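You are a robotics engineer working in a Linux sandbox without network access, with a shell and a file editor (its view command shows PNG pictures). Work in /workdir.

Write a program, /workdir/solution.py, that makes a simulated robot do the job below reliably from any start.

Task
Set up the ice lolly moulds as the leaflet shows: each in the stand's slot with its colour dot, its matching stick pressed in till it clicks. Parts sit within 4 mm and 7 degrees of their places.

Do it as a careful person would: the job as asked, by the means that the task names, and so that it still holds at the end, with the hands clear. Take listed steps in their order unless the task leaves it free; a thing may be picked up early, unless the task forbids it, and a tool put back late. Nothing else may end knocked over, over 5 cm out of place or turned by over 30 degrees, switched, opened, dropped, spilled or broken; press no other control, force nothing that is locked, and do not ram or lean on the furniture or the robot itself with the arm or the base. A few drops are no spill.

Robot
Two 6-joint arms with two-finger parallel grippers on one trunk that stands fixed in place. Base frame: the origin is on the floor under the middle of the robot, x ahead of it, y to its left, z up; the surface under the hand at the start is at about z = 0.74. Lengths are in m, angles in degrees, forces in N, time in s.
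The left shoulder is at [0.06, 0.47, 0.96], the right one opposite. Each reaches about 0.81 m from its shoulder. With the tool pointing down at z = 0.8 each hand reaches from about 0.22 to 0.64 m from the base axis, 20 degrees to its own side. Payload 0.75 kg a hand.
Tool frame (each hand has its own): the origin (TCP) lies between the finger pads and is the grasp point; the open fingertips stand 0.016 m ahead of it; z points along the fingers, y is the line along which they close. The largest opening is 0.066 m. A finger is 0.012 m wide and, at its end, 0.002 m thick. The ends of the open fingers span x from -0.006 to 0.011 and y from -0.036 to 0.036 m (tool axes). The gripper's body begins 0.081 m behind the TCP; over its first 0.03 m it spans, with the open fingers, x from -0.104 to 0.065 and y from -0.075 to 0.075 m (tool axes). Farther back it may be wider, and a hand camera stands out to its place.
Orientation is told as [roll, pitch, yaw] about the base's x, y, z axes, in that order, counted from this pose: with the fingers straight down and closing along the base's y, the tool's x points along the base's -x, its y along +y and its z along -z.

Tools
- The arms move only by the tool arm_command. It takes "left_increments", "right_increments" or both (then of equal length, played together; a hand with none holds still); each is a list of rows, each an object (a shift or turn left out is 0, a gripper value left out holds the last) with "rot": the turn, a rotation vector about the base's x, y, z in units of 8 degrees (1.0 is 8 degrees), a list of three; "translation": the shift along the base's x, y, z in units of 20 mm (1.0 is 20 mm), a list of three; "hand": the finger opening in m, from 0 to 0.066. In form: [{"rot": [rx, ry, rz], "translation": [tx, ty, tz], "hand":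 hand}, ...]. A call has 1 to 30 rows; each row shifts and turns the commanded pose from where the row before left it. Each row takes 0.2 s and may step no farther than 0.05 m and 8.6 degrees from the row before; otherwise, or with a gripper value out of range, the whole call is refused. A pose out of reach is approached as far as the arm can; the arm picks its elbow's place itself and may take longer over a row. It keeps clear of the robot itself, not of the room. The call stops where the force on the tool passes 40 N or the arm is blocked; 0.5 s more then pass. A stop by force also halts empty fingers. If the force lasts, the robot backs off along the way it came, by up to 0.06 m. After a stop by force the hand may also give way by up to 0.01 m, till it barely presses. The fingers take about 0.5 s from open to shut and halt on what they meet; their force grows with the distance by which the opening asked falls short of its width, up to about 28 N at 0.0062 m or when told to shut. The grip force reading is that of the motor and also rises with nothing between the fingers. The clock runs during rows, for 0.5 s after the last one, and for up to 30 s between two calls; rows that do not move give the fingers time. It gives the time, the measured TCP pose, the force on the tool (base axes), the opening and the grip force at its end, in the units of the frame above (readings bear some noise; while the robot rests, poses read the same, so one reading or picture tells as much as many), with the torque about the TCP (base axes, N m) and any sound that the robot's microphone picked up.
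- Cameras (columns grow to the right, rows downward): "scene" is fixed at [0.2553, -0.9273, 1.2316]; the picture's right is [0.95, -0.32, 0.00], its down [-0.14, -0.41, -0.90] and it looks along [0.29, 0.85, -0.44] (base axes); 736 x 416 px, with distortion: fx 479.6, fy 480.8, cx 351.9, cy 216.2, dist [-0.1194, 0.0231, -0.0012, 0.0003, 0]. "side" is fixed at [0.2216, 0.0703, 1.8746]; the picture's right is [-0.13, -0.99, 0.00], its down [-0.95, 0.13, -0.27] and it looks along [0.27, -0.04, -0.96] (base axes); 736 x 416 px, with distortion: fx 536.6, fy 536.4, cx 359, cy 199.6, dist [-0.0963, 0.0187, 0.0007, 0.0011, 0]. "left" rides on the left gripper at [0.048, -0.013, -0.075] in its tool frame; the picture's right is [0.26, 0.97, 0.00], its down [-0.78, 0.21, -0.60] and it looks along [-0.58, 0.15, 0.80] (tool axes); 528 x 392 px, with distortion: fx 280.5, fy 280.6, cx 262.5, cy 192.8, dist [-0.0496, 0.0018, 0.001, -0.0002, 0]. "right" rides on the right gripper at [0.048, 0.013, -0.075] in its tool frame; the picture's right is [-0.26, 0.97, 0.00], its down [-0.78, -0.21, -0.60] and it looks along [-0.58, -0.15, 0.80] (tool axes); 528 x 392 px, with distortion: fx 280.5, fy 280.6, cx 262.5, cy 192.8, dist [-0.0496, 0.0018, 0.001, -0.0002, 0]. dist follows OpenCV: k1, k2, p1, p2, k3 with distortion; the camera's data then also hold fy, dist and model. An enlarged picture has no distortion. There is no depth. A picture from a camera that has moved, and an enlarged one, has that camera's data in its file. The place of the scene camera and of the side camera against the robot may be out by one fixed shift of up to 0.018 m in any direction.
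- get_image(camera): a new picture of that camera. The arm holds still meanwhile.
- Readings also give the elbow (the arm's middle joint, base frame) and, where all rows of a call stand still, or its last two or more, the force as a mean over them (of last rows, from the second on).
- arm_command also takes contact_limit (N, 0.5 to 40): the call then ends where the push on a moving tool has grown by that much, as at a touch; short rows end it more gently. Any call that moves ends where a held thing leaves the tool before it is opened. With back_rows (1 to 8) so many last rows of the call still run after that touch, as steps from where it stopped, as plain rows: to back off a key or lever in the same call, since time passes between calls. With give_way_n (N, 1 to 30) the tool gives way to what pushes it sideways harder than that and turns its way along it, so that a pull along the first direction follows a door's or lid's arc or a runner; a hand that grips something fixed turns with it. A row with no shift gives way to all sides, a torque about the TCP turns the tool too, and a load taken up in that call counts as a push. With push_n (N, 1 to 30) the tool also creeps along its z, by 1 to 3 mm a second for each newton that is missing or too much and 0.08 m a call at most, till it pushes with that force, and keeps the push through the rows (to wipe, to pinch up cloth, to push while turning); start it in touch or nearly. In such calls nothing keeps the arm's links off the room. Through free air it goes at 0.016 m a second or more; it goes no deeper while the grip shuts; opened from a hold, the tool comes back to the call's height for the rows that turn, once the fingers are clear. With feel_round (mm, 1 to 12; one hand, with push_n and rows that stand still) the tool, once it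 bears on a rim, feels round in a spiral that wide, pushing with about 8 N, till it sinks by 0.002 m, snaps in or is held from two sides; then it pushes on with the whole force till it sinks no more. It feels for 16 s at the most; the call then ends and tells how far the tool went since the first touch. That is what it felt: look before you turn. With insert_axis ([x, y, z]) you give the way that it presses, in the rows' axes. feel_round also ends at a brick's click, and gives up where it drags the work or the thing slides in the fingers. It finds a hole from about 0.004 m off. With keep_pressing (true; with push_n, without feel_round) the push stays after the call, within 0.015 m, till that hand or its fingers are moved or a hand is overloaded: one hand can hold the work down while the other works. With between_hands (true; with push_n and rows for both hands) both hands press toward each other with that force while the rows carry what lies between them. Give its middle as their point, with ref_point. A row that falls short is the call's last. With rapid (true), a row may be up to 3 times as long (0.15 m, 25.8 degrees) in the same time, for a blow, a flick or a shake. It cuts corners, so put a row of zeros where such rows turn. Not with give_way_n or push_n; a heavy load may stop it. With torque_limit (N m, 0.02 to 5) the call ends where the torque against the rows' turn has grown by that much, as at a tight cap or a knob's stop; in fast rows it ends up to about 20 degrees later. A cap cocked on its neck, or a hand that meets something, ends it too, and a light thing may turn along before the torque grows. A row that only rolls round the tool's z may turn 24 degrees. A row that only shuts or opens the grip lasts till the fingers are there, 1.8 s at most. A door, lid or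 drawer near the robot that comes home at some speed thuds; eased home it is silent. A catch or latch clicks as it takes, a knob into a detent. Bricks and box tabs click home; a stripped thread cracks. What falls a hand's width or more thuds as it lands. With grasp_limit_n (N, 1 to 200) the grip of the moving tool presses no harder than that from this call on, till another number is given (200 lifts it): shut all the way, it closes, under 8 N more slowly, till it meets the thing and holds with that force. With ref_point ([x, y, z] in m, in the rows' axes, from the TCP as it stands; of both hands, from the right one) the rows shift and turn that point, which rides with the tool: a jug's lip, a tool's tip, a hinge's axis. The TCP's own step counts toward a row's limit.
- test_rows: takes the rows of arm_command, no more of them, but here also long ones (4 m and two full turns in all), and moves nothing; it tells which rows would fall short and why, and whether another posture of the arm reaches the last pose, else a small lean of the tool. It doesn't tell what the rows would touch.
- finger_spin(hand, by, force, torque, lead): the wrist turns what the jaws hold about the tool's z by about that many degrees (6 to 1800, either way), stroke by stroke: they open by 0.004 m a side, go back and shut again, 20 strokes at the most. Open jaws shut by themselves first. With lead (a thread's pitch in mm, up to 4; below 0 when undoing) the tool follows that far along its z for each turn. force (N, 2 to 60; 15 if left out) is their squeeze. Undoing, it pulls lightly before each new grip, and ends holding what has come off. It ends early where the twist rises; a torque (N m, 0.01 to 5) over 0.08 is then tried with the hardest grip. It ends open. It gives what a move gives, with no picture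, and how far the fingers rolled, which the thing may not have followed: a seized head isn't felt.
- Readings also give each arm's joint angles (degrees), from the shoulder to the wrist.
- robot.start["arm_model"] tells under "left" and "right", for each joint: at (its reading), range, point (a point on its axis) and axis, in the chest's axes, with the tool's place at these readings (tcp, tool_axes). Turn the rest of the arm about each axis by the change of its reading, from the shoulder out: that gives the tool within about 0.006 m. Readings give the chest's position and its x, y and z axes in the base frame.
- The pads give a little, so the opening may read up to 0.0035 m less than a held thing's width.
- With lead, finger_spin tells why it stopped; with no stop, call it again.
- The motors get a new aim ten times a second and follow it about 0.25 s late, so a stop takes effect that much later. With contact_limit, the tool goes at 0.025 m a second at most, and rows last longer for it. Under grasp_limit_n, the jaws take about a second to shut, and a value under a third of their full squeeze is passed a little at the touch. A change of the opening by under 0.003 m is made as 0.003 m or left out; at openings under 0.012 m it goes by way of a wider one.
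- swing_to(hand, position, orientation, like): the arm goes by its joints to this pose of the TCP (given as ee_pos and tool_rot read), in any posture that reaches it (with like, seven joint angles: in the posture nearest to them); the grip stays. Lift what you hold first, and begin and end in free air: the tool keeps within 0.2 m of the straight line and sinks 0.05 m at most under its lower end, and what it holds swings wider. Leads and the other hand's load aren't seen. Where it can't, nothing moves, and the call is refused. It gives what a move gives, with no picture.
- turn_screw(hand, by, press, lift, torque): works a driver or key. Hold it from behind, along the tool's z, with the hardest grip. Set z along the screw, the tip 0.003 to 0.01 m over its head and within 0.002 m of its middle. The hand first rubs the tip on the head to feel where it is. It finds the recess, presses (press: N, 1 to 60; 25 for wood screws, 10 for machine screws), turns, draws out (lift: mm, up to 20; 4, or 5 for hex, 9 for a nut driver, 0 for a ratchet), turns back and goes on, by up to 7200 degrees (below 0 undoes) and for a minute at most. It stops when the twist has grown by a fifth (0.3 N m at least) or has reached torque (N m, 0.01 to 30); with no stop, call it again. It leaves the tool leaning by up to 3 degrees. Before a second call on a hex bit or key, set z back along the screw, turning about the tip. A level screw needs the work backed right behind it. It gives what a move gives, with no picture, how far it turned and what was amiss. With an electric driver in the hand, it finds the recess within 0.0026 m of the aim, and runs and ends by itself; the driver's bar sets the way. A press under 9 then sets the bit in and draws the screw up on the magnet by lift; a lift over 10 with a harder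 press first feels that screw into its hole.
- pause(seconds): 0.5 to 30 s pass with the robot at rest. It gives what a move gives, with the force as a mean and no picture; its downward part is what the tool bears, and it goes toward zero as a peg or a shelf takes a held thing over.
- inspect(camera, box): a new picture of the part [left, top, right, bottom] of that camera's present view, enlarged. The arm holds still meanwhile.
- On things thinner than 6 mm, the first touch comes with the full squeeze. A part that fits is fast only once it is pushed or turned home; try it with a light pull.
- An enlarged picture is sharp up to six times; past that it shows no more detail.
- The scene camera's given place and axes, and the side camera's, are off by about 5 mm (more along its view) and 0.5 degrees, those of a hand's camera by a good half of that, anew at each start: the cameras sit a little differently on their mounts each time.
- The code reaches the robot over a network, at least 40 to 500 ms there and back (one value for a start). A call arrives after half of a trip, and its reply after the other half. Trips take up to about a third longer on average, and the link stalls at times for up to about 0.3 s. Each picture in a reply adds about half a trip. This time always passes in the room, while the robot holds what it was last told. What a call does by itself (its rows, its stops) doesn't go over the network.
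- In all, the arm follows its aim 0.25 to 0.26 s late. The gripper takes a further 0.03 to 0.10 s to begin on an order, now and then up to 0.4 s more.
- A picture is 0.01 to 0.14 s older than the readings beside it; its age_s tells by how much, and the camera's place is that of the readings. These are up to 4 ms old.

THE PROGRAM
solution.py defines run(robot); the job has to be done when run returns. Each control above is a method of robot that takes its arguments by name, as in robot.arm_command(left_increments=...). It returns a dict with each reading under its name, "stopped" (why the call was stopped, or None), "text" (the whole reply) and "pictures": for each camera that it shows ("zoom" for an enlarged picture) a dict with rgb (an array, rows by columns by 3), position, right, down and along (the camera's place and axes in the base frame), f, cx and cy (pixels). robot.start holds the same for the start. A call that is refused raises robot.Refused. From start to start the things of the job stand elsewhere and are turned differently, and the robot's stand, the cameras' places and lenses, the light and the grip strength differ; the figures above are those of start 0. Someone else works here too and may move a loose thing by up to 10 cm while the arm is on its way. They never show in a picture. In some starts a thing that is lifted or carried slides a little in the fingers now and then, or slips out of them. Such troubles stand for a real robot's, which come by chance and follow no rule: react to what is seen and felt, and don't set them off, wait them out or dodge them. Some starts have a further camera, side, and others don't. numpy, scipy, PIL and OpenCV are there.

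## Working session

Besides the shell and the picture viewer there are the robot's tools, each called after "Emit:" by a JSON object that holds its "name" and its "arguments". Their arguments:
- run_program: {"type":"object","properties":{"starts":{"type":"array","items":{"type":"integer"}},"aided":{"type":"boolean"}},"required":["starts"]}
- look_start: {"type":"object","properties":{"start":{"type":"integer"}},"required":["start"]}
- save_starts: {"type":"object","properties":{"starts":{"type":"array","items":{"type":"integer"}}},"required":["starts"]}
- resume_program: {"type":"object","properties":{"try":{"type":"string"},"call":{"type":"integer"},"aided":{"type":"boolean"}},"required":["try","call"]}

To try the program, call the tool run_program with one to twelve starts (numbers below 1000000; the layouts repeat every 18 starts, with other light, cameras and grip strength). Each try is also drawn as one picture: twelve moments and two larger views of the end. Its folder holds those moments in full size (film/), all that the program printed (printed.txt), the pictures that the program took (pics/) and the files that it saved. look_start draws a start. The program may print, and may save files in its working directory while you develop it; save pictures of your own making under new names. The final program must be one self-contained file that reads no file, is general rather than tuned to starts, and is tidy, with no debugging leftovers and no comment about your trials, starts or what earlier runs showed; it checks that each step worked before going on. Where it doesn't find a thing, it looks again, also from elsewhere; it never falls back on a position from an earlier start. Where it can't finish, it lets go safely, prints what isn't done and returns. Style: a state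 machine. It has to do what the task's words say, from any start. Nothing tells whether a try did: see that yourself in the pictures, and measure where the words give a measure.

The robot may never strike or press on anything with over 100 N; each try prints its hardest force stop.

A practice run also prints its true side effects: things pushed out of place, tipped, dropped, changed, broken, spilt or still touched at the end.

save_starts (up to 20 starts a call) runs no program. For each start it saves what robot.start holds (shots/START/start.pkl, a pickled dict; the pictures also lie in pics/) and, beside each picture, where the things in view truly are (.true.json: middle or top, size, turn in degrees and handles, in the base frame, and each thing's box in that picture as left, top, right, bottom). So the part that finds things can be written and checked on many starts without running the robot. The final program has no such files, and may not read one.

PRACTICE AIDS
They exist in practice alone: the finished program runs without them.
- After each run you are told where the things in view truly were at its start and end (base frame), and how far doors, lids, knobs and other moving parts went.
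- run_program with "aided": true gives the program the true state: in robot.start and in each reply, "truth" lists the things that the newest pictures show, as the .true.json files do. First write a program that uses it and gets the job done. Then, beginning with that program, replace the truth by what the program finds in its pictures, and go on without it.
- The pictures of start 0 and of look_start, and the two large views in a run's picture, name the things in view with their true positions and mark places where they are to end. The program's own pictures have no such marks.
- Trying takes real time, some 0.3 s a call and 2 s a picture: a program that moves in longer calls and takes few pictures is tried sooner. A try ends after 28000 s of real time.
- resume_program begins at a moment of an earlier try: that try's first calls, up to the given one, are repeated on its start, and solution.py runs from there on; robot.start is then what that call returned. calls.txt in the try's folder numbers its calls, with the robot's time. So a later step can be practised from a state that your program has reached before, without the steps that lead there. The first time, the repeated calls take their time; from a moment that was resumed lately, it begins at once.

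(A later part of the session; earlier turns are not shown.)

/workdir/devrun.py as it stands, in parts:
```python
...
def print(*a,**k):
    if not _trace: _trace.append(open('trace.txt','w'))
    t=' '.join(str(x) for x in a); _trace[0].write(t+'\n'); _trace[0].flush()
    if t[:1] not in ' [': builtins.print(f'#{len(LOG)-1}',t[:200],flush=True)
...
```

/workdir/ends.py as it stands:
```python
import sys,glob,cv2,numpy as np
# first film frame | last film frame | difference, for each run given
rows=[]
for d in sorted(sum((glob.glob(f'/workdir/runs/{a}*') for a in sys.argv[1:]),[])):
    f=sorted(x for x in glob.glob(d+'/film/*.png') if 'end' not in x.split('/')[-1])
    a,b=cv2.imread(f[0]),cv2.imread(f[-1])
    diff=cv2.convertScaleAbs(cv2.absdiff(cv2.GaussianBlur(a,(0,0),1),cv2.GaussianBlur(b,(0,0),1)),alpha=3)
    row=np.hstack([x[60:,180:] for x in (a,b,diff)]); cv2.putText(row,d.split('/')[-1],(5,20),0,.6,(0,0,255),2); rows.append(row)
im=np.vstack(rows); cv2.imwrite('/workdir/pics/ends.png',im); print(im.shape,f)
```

Emit:
{"name": "run_program", "arguments": {"starts": [224,225,226,227,228,229,230,231]}}

```text
start 224: the program ran to its end; ended at 1261 s after 619 calls; force stops 0; side effects: none; picture: runs/040_start224/film.png
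truly, at the start (base frame, m): lolly stand middle [0.48, 0.098, 0.762], turned -88.0 degrees; red lolly mould middle [0.517, 0.617, 0.777], turned 89.0 degrees; orange lolly mould middle [0.592, 0.599, 0.777], turned -7.0 degrees; yellow lolly mould middle [0.585, 0.416, 0.785], turned -24.0 degrees; green lolly mould middle [0.579, 0.256, 0.777], turned -152.0 degrees; blue lolly mould middle [0.701, 0.402, 0.754], turned 35.0 degrees; purple lolly mould middle [0.461, 0.314, 0.785], turned -155.0 degrees; red lolly stick middle [0.649, -0.214, 0.768], turned -95.0 degrees; orange lolly stick middle [0.58, -0.053, 0.76], turned 159.0 degrees; yellow lolly stick middle [0.579, -0.357, 0.76], turned 139.0 degrees; green lolly stick middle [0.409, -0.178, 0.764], turned -106.0 degrees; blue lolly stick middle [0.565, 0.117, 0.76], turned 158.0 degrees; purple lolly stick middle [0.683, -0.3, 0.76], turned -41.0 degrees; grey drainer middle [0.545, -0.2, 0.771], turned -90.0 degrees
truly, at the end (base frame, m): lolly stand middle [0.482, 0.096, 0.762], turned -88.0 degrees; red lolly mould middle [0.479, 0.173, 0.784], turned -88.0 degrees; orange lolly mould middle [0.489, -0.034, 0.784], turned -88.0 degrees; yellow lolly mould middle [0.483, 0.07, 0.784], turned -88.0 degrees; green lolly mould middle [0.477, 0.225, 0.784], turned -88.0 degrees; blue lolly mould middle [0.482, 0.122, 0.784], turned -88.0 degrees; purple lolly mould middle [0.487, 0.017, 0.784], turned -88.0 degrees; red lolly stick middle [0.479, 0.173, 0.817], turned 92.0 degrees; orange lolly stick middle [0.489, -0.034, 0.817], turned 92.0 degrees; yellow lolly stick middle [0.483, 0.07, 0.817], turned 92.0 degrees; green lolly stick middle [0.477, 0.225, 0.817], turned -88.0 degrees; blue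 lolly stick middle [0.482, 0.122, 0.817], turned -87.0 degrees; purple lolly stick middle [0.487, 0.017, 0.817], turned -88.0 degrees; folded orange t-shirt middle [0.5, -0.478, 0.771], turned -87.0 degrees; folded grey t-shirt middle [0.512, -0.471, 0.75], turned -90.0 degrees; square white board middle [0.545, 0.4, 0.744], turned -90.0 degrees
truly, parts that move: white cake box right back ear turns from 90 (shut) to 0 (open) degrees: 0 at the start, 0 to 0 on the way, 0 at the end; white cake box right lid wing turns from 90 (shut) to 0 (open) degrees: 0 at the start, 0 to 0 on the way, 0 at the end; white cake box right side turns from 90 (shut) to 0 (open) degrees: -0 at the start, -0 to -0 on the way, -0 at the end
All six moulds and sticks are in place.

start 225: the program ran to its end; ended at 1175 s after 654 calls; force stops 0; side effects: none; picture: runs/040_start225/film.png
truly, at the start (base frame, m): lolly stand middle [0.486, -0.053, 0.762], turned -86.0 degrees; red lolly mould middle [0.475, 0.422, 0.777], turned 96.0 degrees; orange lolly mould middle [0.371, 0.352, 0.754], turned -17.0 degrees; yellow lolly mould middle [0.61, 0.257, 0.785], turned 106.0 degrees; green lolly mould middle [0.55, 0.318, 0.785], turned 119.0 degrees; blue lolly mould middle [0.374, 0.158, 0.777], turned -51.0 degrees; purple lolly mould middle [0.508, 0.204, 0.785], turned 128.0 degrees; red lolly stick middle [0.647, -0.453, 0.76], turned -84.0 degrees; orange lolly stick middle [0.374, -0.27, 0.764], turned -100.0 degrees; yellow lolly stick middle [0.636, -0.35, 0.759], turned -148.0 degrees; green lolly stick middle [0.375, -0.404, 0.759], turned -15.0 degrees; blue lolly stick middle [0.457, -0.487, 0.76], turned -39.0 degrees; purple lolly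 stick middle [0.612, -0.06, 0.76], turned -115.0 degrees; square white board middle [0.545, 0.25, 0.744], turned -90.0 degrees; grey drainer middle [0.506, -0.348, 0.771], turned -91.0 degrees; lolly leaflet middle [0.789, -0.041, 0.873], turned -89.0 degrees
truly, at the end (base frame, m): lolly stand middle [0.485, -0.053, 0.762], turned -85.0 degrees; red lolly mould middle [0.477, 0.025, 0.784], turned 95.0 degrees; orange lolly mould middle [0.495, -0.182, 0.784], turned 94.0 degrees; yellow lolly mould middle [0.486, -0.078, 0.784], turned 95.0 degrees; green lolly mould middle [0.473, 0.077, 0.784], turned 95.0 degrees; blue lolly mould middle [0.482, -0.026, 0.784], turned -86.0 degrees; purple lolly mould middle [0.491, -0.13, 0.784], turned 95.0 degrees; red lolly stick middle [0.477, 0.025, 0.817], turned 95.0 degrees; orange lolly stick middle [0.495, -0.182, 0.817], turned 95.0 degrees; yellow lolly stick middle [0.486, -0.078, 0.817], turned 95.0 degrees; green lolly stick middle [0.473, 0.077, 0.817], turned 94.0 degrees; blue lolly stick middle [0.482, -0.026, 0.817], turned -87.0 degrees; purple lolly stick middle [0.491, -0.13, 0.817], turned 94.0 degrees; grey drainer middle [0.505, -0.348, 0.771], turned -91.0 degrees; white cake box right side middle [0.368, 0.599, 0.741], turned to -0.0 degrees (shut 90.0, open 0.0); white cake box right front ear middle [0.261, 0.599, 0.741], turned to -0.0 degrees (shut 90.0, open 0.0)
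truly, parts that move: white cake box right side turns from 90 (shut) to 0 (open) degrees: -0 at the start, -0 to -0 on the way, -0 at the end; white cake box right front ear turns from 90 (shut) to 0 (open) degrees: -0 at the start, -0 to -0 on the way, -0 at the end; white cake box right back ear turns from 90 (shut) to 0 (open) degrees: 0 at the start, 0 to 0 on the way, 0 at the end; white cake box right lid wing turns from 90 (shut) to 0 (open) degrees: 0 at the start, 0 to 0 on the way, 0 at the end
All six moulds and sticks are in place.

start 226: the program ran to its end; ended at 1053 s after 570 calls; force stops 0; side effects: none; picture: runs/040_start226/film.png
truly, at the start (base frame, m): lolly stand middle [0.46, 0.049, 0.762], turned -87.0 degrees; red lolly mould middle [0.608, 0.522, 0.777], turned 144.0 degrees; orange lolly mould middle [0.469, 0.501, 0.754], turned 143.0 degrees; yellow lolly mould middle [0.346, 0.239, 0.777], turned -17.0 degrees; green lolly mould middle [0.605, 0.358, 0.785], turned -127.0 degrees; blue lolly mould middle [0.379, 0.293, 0.754], turned -38.0 degrees; purple lolly mould middle [0.646, 0.204, 0.777], turned 162.0 degrees; red lolly stick middle [0.44, -0.192, 0.768], turned -72.0 degrees; orange lolly stick middle [0.683, -0.311, 0.76], turned -58.0 degrees; yellow lolly stick middle [0.617, -0.072, 0.76], turned -38.0 degrees; green lolly stick middle [0.387, -0.087, 0.759], turned 36.0 degrees; blue lolly stick middle [0.442, -0.379, 0.759], turned 107.0 degrees; purple lolly stick middle [0.518, -0.393, 0.76], turned 166.0 degrees; grey drainer middle [0.526, -0.247, 0.771], turned -87.0 degrees; square white board middle [0.545, 0.35, 0.744], turned -90.0 degrees
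truly, at the end (base frame, m): lolly stand middle [0.461, 0.049, 0.762], turned -87.0 degrees; red lolly mould middle [0.457, 0.126, 0.784], turned 93.0 degrees; orange lolly mould middle [0.469, -0.08, 0.784], turned -87.0 degrees; yellow lolly mould middle [0.463, 0.023, 0.784], turned -87.0 degrees; green lolly mould middle [0.454, 0.178, 0.784], turned -87.0 degrees; blue lolly mould middle [0.46, 0.074, 0.784], turned 93.0 degrees; purple lolly mould middle [0.464, -0.029, 0.784], turned 93.0 degrees; red lolly stick middle [0.457, 0.126, 0.817], turned 94.0 degrees; orange lolly stick middle [0.469, -0.08, 0.817], turned 93.0 degrees; yellow lolly stick middle [0.463, 0.023, 0.817], turned 93.0 degrees; green lolly stick middle [0.454, 0.178, 0.817], turned -86.0 degrees; blue lolly stick middle [0.46, 0.074, 0.817], turned -88.0 degrees; purple lolly stick middle [0.464, -0.029, 0.817], turned -88.0 degrees; folded orange t-shirt middle [0.501, -0.524, 0.771], turned -86.0 degrees; folded grey t-shirt middle [0.513, -0.517, 0.75], turned -88.0 degrees; square white board middle [0.545, 0.35, 0.744], turned -90.0 degrees
truly, parts that move: white cake box right side turns from 90 (shut) to 0 (open) degrees: -0 at the start, -0 to -0 on the way, -0 at the end; white cake box right front ear turns from 90 (shut) to 0 (open) degrees: -0 at the start, -0 to -0 on the way, -0 at the end; white cake box right lid wing turns from 90 (shut) to 0 (open) degrees: 0 at the start, 0 to 0 on the way, 0 at the end; white cake box right back ear turns from 90 (shut) to 0 (open) degrees: 0 at the start, 0 to 0 on the way, 0 at the end
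All six moulds and sticks are in place.

start 227: the program ran to its end; ended at 1162 s after 614 calls; force stops 0; side effects: none; picture: runs/040_start227/film.png
truly, at the start (base frame, m): lolly stand middle [0.47, -0.045, 0.762], turned -91.0 degrees; red lolly mould middle [0.34, 0.273, 0.777], turned 139.0 degrees; orange lolly mould middle [0.469, 0.228, 0.785], turned 166.0 degrees; yellow lolly mould middle [0.499, 0.351, 0.785], turned 139.0 degrees; green lolly mould middle [0.78, 0.233, 0.777], turned -131.0 degrees; blue lolly mould middle [0.605, 0.112, 0.777], turned -90.0 degrees; purple lolly mould middle [0.703, 0.338, 0.777], turned 170.0 degrees; red lolly stick middle [0.36, -0.364, 0.76], turned -164.0 degrees; orange lolly stick middle [0.374, -0.222, 0.76], turned 16.0 degrees; yellow lolly stick middle [0.648, -0.284, 0.764], turned 66.0 degrees; green lolly stick middle [0.597, -0.482, 0.76], turned -129.0 degrees; blue lolly stick middle [0.554, -0.182, 0.76], turned 66.0 degrees; purple lolly stick middle [0.64, -0.382, 0.759], turned 179.0 degrees; square white board middle [0.536, 0.269, 0.744], turned -86.0 degrees
truly, at the end (base frame, m): lolly stand middle [0.471, -0.047, 0.762], turned -91.0 degrees; red lolly mould middle [0.473, 0.031, 0.784], turned 89.0 degrees; orange lolly mould middle [0.467, -0.177, 0.784], turned 89.0 degrees; yellow lolly mould middle [0.471, -0.073, 0.784], turned 90.0 degrees; green lolly mould middle [0.475, 0.083, 0.784], turned -91.0 degrees; blue lolly mould middle [0.471, -0.021, 0.784], turned -92.0 degrees; purple lolly mould middle [0.47, -0.124, 0.784], turned 89.0 degrees; red lolly stick middle [0.473, 0.031, 0.817], turned -92.0 degrees; orange lolly stick middle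 [0.467, -0.177, 0.817], turned -90.0 degrees; yellow lolly stick middle [0.471, -0.073, 0.817], turned -90.0 degrees; green lolly stick middle [0.475, 0.083, 0.817], turned 89.0 degrees; blue lolly stick middle [0.471, -0.021, 0.817], turned -93.0 degrees; purple lolly stick middle [0.47, -0.124, 0.817], turned 89.0 degrees; grey drainer middle [0.513, -0.346, 0.771], turned -91.0 degrees; white cake box right side middle [0.368, 0.599, 0.741], turned to -0.0 degrees (shut 90.0, open 0.0); white cake box right front ear middle [0.261, 0.599, 0.741], turned to -0.0 degrees (shut 90.0, open 0.0)
truly, parts that move: white cake box right lid wing turns from 90 (shut) to 0 (open) degrees: 0 at the start, 0 to 0 on the way, 0 at the end; white cake box right side turns from 90 (shut) to 0 (open) degrees: -0 at the start, -0 to -0 on the way, -0 at the end; white cake box right front ear turns from 90 (shut) to 0 (open) degrees: -0 at the start, -0 to -0 on the way, -0 at the end; white cake box right back ear turns from 90 (shut) to 0 (open) degrees: 0 at the start, 0 to 0 on the way, 0 at the end
All six moulds and sticks are in place.

start 228: the program ran to its end; ended at 1343 s after 759 calls; force stops 0; side effects: none; picture: runs/040_start228/film.png
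truly, at the start (base frame, m): lolly stand middle [0.551, 0.01, 0.762], turned -90.0 degrees; red lolly mould middle [0.626, 0.394, 0.785], turned 108.0 degrees; orange lolly mould middle [0.429, 0.328, 0.754], turned -6.0 degrees; yellow lolly mould middle [0.533, 0.335, 0.785], turned -87.0 degrees; green lolly mould middle [0.524, 0.273, 0.785], turned -24.0 degrees; blue lolly mould middle [0.751, 0.326, 0.754], turned 170.0 degrees; purple lolly mould middle [0.593, 0.217, 0.785], turned -7.0 degrees; red lolly stick middle [0.457, -0.384, 0.76], turned -175.0 degrees; orange lolly stick middle [0.453, -0.071, 0.76], turned -34.0 degrees; yellow lolly stick middle [0.447, -0.195, 0.76], turned 50.0 degrees; green lolly stick middle [0.704, -0.128, 0.76], turned -170.0 degrees; blue lolly stick middle [0.692, -0.345, 0.768], turned -159.0 degrees; purple lolly stick middle [0.454, -0.285, 0.76], turned 137.0 degrees; white cake box front wall middle [0.313, 0.76, 0.741], turned to -0.0 degrees (shut 90.0, open 0.0); white cake box wall top middle [0.285, 0.76, 0.741], turned to -0.0 degrees (shut 90.0, open 0.0); white cake box inner wall middle [0.258, 0.76, 0.741], turned to -0.0 degrees (shut 90.0, open 0.0)
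truly, at the end (base frame, m): lolly stand middle [0.552, 0.011, 0.762], turned -90.0 degrees; red lolly mould middle [0.553, 0.088, 0.784], turned 90.0 degrees; orange lolly mould middle [0.552, -0.119, 0.784], turned -90.0 degrees; yellow lolly mould middle [0.552, -0.015, 0.784], turned -90.0 degrees; green lolly mould middle [0.553, 0.141, 0.784], turned -90.0 degrees; blue lolly mould middle [0.552, 0.037, 0.784], turned 90.0 degrees; purple lolly mould middle [0.552, -0.068, 0.784], turned -90.0 degrees; red lolly stick middle [0.553, 0.088, 0.817], turned 89.0 degrees; orange lolly stick middle [0.552, -0.119, 0.817], turned 89.0 degrees; yellow lolly stick middle [0.552, -0.015, 0.817], turned 89.0 degrees; green lolly stick middle [0.553, 0.141, 0.817], turned 90.0 degrees; blue lolly stick middle [0.552, 0.037, 0.817], turned -91.0 degrees; purple lolly stick middle [0.552, -0.068, 0.817], turned -90.0 degrees; square white board middle [0.576, 0.32, 0.744], turned -96.0 degrees; white cake box right front ear middle [0.311, 0.649, 0.741], turned to -0.0 degrees (shut 90.0, open 0.0); grey drainer middle [0.587, -0.307, 0.771], turned -90.0 degrees
truly, parts that move: white cake box front wall turns from 90 (shut) to 0 (open) degrees: -0 at the start, -0 to -0 on the way, -0 at the end; white cake box wall top turns from 90 (shut) to 0 (open) degrees: -0 at the start, -0 to -0 on the way, -0 at the end; white cake box inner wall turns from 90 (shut) to 0 (open) degrees: -0 at the start, -0 to -0 on the way, -0 at the end; white cake box right front ear turns from 90 (shut) to 0 (open) degrees: -0 at the start, -0 to -0 on the way, -0 at the end; white cake box right side turns from 90 (shut) to 0 (open) degrees: -0 at the start, -0 to -0 on the way, -0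 at the end; white cake box right back ear turns from 90 (shut) to 0 (open) degrees: 0 at the start, 0 to 0 on the way, 0 at the end; white cake box right lid wing turns from 90 (shut) to 0 (open) degrees: 0 at the start, 0 to 0 on the way, 0 at the end
orange mould, approach: it does not lie as expected
yellow stick, approach: it does not lie as expected
All six moulds and sticks are in place.

start 229: the program ran to its end; ended at 1452 s after 716 calls; force stops 0; side effects: none; picture: runs/040_start229/film.png
truly, at the start (base frame, m): lolly stand middle [0.474, 0.049, 0.762], turned -95.0 degrees; red lolly mould middle [0.36, 0.436, 0.754], turned 9.0 degrees; orange lolly mould middle [0.699, 0.437, 0.777], turned 10.0 degrees; yellow lolly mould middle [0.51, 0.252, 0.785], turned -90.0 degrees; green lolly mould middle [0.605, 0.254, 0.785], turned 112.0 degrees; blue lolly mould middle [0.553, 0.542, 0.777], turned 29.0 degrees; purple lolly mould middle [0.445, 0.286, 0.785], turned -141.0 degrees; red lolly stick middle [0.648, -0.361, 0.76], turned 50.0 degrees; orange lolly stick middle [0.644, -0.235, 0.759], turned -24.0 degrees; yellow lolly stick middle [0.413, -0.382, 0.759], turned 113.0 degrees; green lolly stick middle [0.377, -0.252, 0.76], turned 126.0 degrees; blue lolly stick middle [0.615, 0.036, 0.76], turned -15.0 degrees; purple lolly stick middle [0.579, -0.072, 0.76], turned 115.0 degrees; square white board middle [0.534, 0.356, 0.744], turned -93.0 degrees; grey drainer middle [0.511, -0.259, 0.771], turned -94.0 degrees
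truly, at the end (base frame, m): lolly stand middle [0.472, 0.049, 0.762], turned -96.0 degrees; red lolly mould middle [0.481, 0.126, 0.784], turned 84.0 degrees; orange lolly mould middle [0.459, -0.08, 0.784], turned -96.0 degrees; yellow lolly mould middle [0.469, 0.023, 0.784], turned 84.0 degrees; green lolly mould middle [0.485, 0.178, 0.784], turned 85.0 degrees; blue lolly mould middle [0.474, 0.075, 0.784], turned -96.0 degrees; purple lolly mould middle [0.465, -0.028, 0.784], turned -96.0 degrees; red lolly stick middle [0.481, 0.126, 0.817], turned -96.0 degrees; orange lolly stick middle [0.459, -0.08, 0.817], turned -97.0 degrees; yellow lolly stick middle [0.469, 0.023, 0.817], turned -96.0 degrees; green lolly stick middle [0.485, 0.178, 0.817], turned -95.0 degrees; blue lolly stick middle [0.474, 0.075, 0.817], turned 83.0 degrees; purple lolly stick middle [0.465, -0.028, 0.817], turned -97.0 degrees; folded orange t-shirt middle [0.451, -0.53, 0.771], turned -93.0 degrees; folded grey t-shirt middle [0.461, -0.53, 0.75], turned -95.0 degrees; grey drainer middle [0.51, -0.259, 0.771], turned -94.0 degrees
truly, parts that move: white cake box right side turns from 90 (shut) to 0 (open) degrees: -0 at the start, -0 to -0 on the way, -0 at the end; white cake box right front ear turns from 90 (shut) to 0 (open) degrees: -0 at the start, -0 to -0 on the way, -0 at the end; white cake box right lid wing turns from 90 (shut) to 0 (open) degrees: 0 at the start, 0 to 0 on the way, 0 at the end; white cake box right back ear turns from 90 (shut) to 0 (open) degrees: 0 at the start, 0 to 0 on the way, 0 at the end
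All six moulds and sticks are in place.

start 230: the program ran to its end; ended at 1299 s after 775 calls; force stops 0; side effects: none; picture: runs/040_start230/film.png
truly, at the start (base frame, m): lolly stand middle [0.469, 0.105, 0.762], turned -89.0 degrees; red lolly mould middle [0.496, 0.537, 0.777], turned -108.0 degrees; orange lolly mould middle [0.598, 0.252, 0.777], turned 135.0 degrees; yellow lolly mould middle [0.626, 0.569, 0.777], turned -70.0 degrees; green lolly mould middle [0.645, 0.491, 0.785], turned -25.0 degrees; blue lolly mould middle [0.375, 0.516, 0.754], turned -6.0 degrees; purple lolly mould middle [0.473, 0.363, 0.785], turned 179.0 degrees; red lolly stick middle [0.547, -0.353, 0.759], turned 145.0 degrees; orange lolly stick middle [0.365, -0.001, 0.76], turned 153.0 degrees; yellow lolly stick middle [0.434, -0.293, 0.768], turned -71.0 degrees; green lolly stick middle [0.678, -0.234, 0.76], turned -39.0 degrees; blue lolly stick middle [0.596, 0.01, 0.76], turned -137.0 degrees; purple lolly stick middle [0.616, -0.368, 0.76], turned -97.0 degrees; grey drainer middle [0.54, -0.212, 0.771], turned -93.0 degrees; square white board middle [0.545, 0.4, 0.744], turned -90.0 degrees
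truly, at the end (base frame, m): lolly stand middle [0.47, 0.105, 0.762], turned -89.0 degrees; red lolly mould middle [0.469, 0.183, 0.784], turned 90.0 degrees; orange lolly mould middle [0.472, -0.025, 0.784], turned 90.0 degrees; yellow lolly mould middle [0.47, 0.078, 0.784], turned -89.0 degrees; green lolly mould middle [0.468, 0.235, 0.784], turned -89.0 degrees; blue lolly mould middle [0.47, 0.13, 0.784], turned 91.0 degrees; purple lolly mould middle [0.47, 0.026, 0.784], turned 91.0 degrees; red lolly stick middle [0.469, 0.183, 0.817], turned 90.0 degrees; orange lolly stick middle [0.472, -0.025, 0.817], turned 90.0 degrees; yellow lolly stick middle [0.47, 0.078, 0.817], turned 91.0 degrees; green lolly stick middle [0.468, 0.235, 0.817], turned -89.0 degrees; blue lolly stick middle [0.47, 0.13, 0.817], turned 90.0 degrees; purple lolly stick middle [0.47, 0.026, 0.817], turned 90.0 degrees; folded orange t-shirt middle [0.488, -0.485, 0.771], turned -91.0 degrees; folded grey t-shirt middle [0.498, -0.483, 0.75], turned -94.0 degrees; square white board middle [0.545, 0.4, 0.744], turned -90.0 degrees
truly, parts that move: white cake box right lid wing turns from 90 (shut) to 0 (open) degrees: 0 at the start, 0 to 0 on the way, 0 at the end; white cake box right back ear turns from 90 (shut) to 0 (open) degrees: 0 at the start, 0 to 0 on the way, 0 at the end; white cake box right side turns from 90 (shut) to 0 (open) degrees: -0 at the start, -0 to -0 on the way, -0 at the end; white cake box right front ear turns from 90 (shut) to 0 (open) degrees: -0 at the start, -0 to -0 on the way, -0 at the end
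blue stick, grasp: stopped in row 6 (left hand): the held thing left the tool; the commanded pose is now the measured one
All six moulds and sticks are in place.

start 231: the program ran to its end; ended at 933 s after 539 calls; force stops 0; side effects: none; picture: runs/040_start231/film.png
truly, at the start (base frame, m): lolly stand middle [0.478, 0.106, 0.762], turned -92.0 degrees; red lolly mould middle [0.403, 0.495, 0.777], turned -49.0 degrees; orange lolly mould middle [0.615, 0.474, 0.785], turned -176.0 degrees; yellow lolly mould middle [0.357, 0.323, 0.777], turned -139.0 degrees; green lolly mould middle [0.734, 0.552, 0.777], turned -133.0 degrees; blue lolly mould middle [0.476, 0.323, 0.785], turned 100.0 degrees; purple lolly mould middle [0.534, 0.502, 0.785], turned -160.0 degrees; red lolly stick middle [0.392, -0.176, 0.76], turned 95.0 degrees; orange lolly stick middle [0.673, -0.303, 0.759], turned -156.0 degrees; yellow lolly stick middle [0.413, -0.314, 0.76], turned 96.0 degrees; green lolly stick middle [0.68, -0.182, 0.76], turned -8.0 degrees; blue lolly stick middle [0.612, 0.124, 0.76], turned 37.0 degrees; purple lolly stick middle [0.523, -0.351, 0.77], turned -177.0 degrees; grey drainer middle [0.537, -0.201, 0.771], turned -93.0 degrees; square white board middle [0.545, 0.4, 0.744], turned -90.0 degrees; folded orange t-shirt middle [0.505, -0.475, 0.771], turned -89.0 degrees
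truly, at the end (base frame, m): lolly stand middle [0.477, 0.106, 0.762], turned -93.0 degrees; red lolly mould middle [0.48, 0.183, 0.784], turned -93.0 degrees; orange lolly mould middle [0.47, -0.023, 0.784], turned 87.0 degrees; yellow lolly mould middle [0.476, 0.081, 0.784], turned 87.0 degrees; green lolly mould middle [0.483, 0.235, 0.784], turned 87.0 degrees; blue lolly mould middle [0.479, 0.132, 0.784], turned 87.0 degrees; purple lolly mould middle [0.473, 0.028, 0.784], turned 87.0 degrees; red lolly stick middle [0.48, 0.183, 0.817], turned -93.0 degrees; orange lolly stick middle [0.47, -0.023, 0.817], turned -93.0 degrees; yellow lolly stick middle [0.476, 0.081, 0.817], turned 87.0 degrees; green lolly stick middle [0.483, 0.235, 0.817], turned -93.0 degrees; blue lolly stick middle [0.479, 0.132, 0.817], turned -92.0 degrees; purple lolly stick middle [0.473, 0.028, 0.817], turned -92.0 degrees; folded orange t-shirt middle [0.505, -0.475, 0.771], turned -89.0 degrees; folded grey t-shirt middle [0.515, -0.471, 0.75], turned -91.0 degrees; square white board middle [0.545, 0.4, 0.744], turned -90.0 degrees
truly, parts that move: white cake box right lid wing turns from 90 (shut) to 0 (open) degrees: 0 at the start, 0 to 0 on the way, 0 at the end; white cake box right back ear turns from 90 (shut) to 0 (open) degrees: 0 at the start, 0 to 0 on the way, 0 at the end; white cake box lid flap turns from 90 (shut) to 0 (open) degrees: 0 at the start, 0 to 0 on the way, 0 at the end; white cake box right side turns from 90 (shut) to 0 (open) degrees: -0 at the start, -0 to -0 on the way, -0 at the end
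purple stick, approach: it does not lie as expected
All six moulds and sticks are in place.
```

```bash
cd /workdir && md5sum solution.py && ls runs | tail -9 && ls runs/040_start230 | head -20 && cat > meas.py <<'EOF'
import numpy as np
order=['green','red','blue','yellow','purple','orange']
# stand (x,y,turn), then moulds in the order red, orange, yellow, green, blue, purple: (x,y,mould turn, stick turn)
D={224:((.482,.096,-88),[(.479,.173,-88,92),(.489,-.034,-88,92),(.483,.07,-88,92),(.477,.225,-88,-88),(.482,.122,-88,-87),(.487,.017,-88,-88)]),
225:((.485,-.053,-85),[(.477,.025,95,95),(.495,-.182,94,95),(.486,-.078,95,95),(.473,.077,95,94),(.482,-.026,-86,-87),(.491,-.13,95,94)]),
226:((.461,.049,-87),[(.457,.126,93,94),(.469,-.08,-87,93),(.463,.023,-87,93),(.454,.178,-87,-86),(.46,.074,93,-88),(.464,-.029,93,-88)]),
227:((.471,-.047,-91),[(.473,.031,89,-92),(.467,-.177,89,-90),(.471,-.073,90,-90),(.475,.083,-91,89),(.471,-.021,-92,-93),(.47,-.124,89,89)]),
228:((.552,.011,-90),[(.553,.088,90,89),(.552,-.119,-90,89),(.552,-.015,-90,89),(.553,.141,-90,90),(.552,.037,90,-91),(.552,-.068,-90,-90)]),
229:((.472,.049,-96),[(.481,.126,84,-96),(.459,-.08,-96,-97),(.469,.023,84,-96),(.485,.178,85,-95),(.474,.075,-96,83),(.465,-.028,-96,-97)]),
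230:((.47,.105,-89),[(.469,.183,90,90),(.472,-.025,90,90),(.47,.078,-89,91),(.468,.235,-89,-89),(.47,.13,91,90),(.47,.026,91,90)]),
231:((.477,.106,-93),[(.48,.183,-93,-93),(.47,-.023,87,-93),(.476,.081,87,87),(.483,.235,87,-93),(.479,.132,87,-92),(.473,.028,87,-92)])}
def check(D):
  for s,((x,y,a),P) in D.items():
    u=np.array([np.cos(np.radians(a)),np.sin(np.radians(a))]); d=[];t=[]
    for c,p in zip(['red','orange','yellow','green','blue','purple'],P):
        w=np.array([x,y])+u*(order.index(c)-2.5)*.052
        d.append(np.linalg.norm(w-p[:2])*1e3); t+= [abs((q-a+90)%180-90) for q in p[2:]]
    print(s,'max mm %.1f'%max(d),'max deg',max(t))
if __name__=='__main__': check(D)
EOF
python meas.py; python ends.py 040 2>&1 | tail -3
```

```text
3adba61ae834d866a021ede736304c60  solution.py
039_start223
040_start224
040_start225
040_start226
040_start227
040_start228
040_start229
040_start230
040_start231
calls.txt
film
film.png
pics
printed.txt
solution.py
224 max mm 2.5 max deg 1
225 max mm 1.6 max deg 2
226 max mm 1.5 max deg 1
227 max mm 1.7 max deg 2
228 max mm 1.4 max deg 1
229 max mm 1.3 max deg 1
230 max mm 1.7 max deg 1
231 max mm 1.4 max deg 1
(2720, 1380, 3) ['/workdir/runs/040_start231/film/00_0s.png', '/workdir/runs/040_start231/film/01_28s.png', '/workdir/runs/040_start231/film/02_99s.png', '/workdir/runs/040_start231/film/03_129s.png', '/workdir/runs/040_start231/film/04_165s.png', '/workdir/runs/040_start231/film/05_230s.png', '/workdir/runs/040_start231/film/06_291s.png', '/workdir/runs/040_start231/film/07_408s.png', '/workdir/runs/040_start231/film/08_504s.png', '/workdir/runs/040_start231/film/09_626s.png', '/workdir/runs/040_start231/film/10_863s.png', '/workdir/runs/040_start231/film/11_933s.png']
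```

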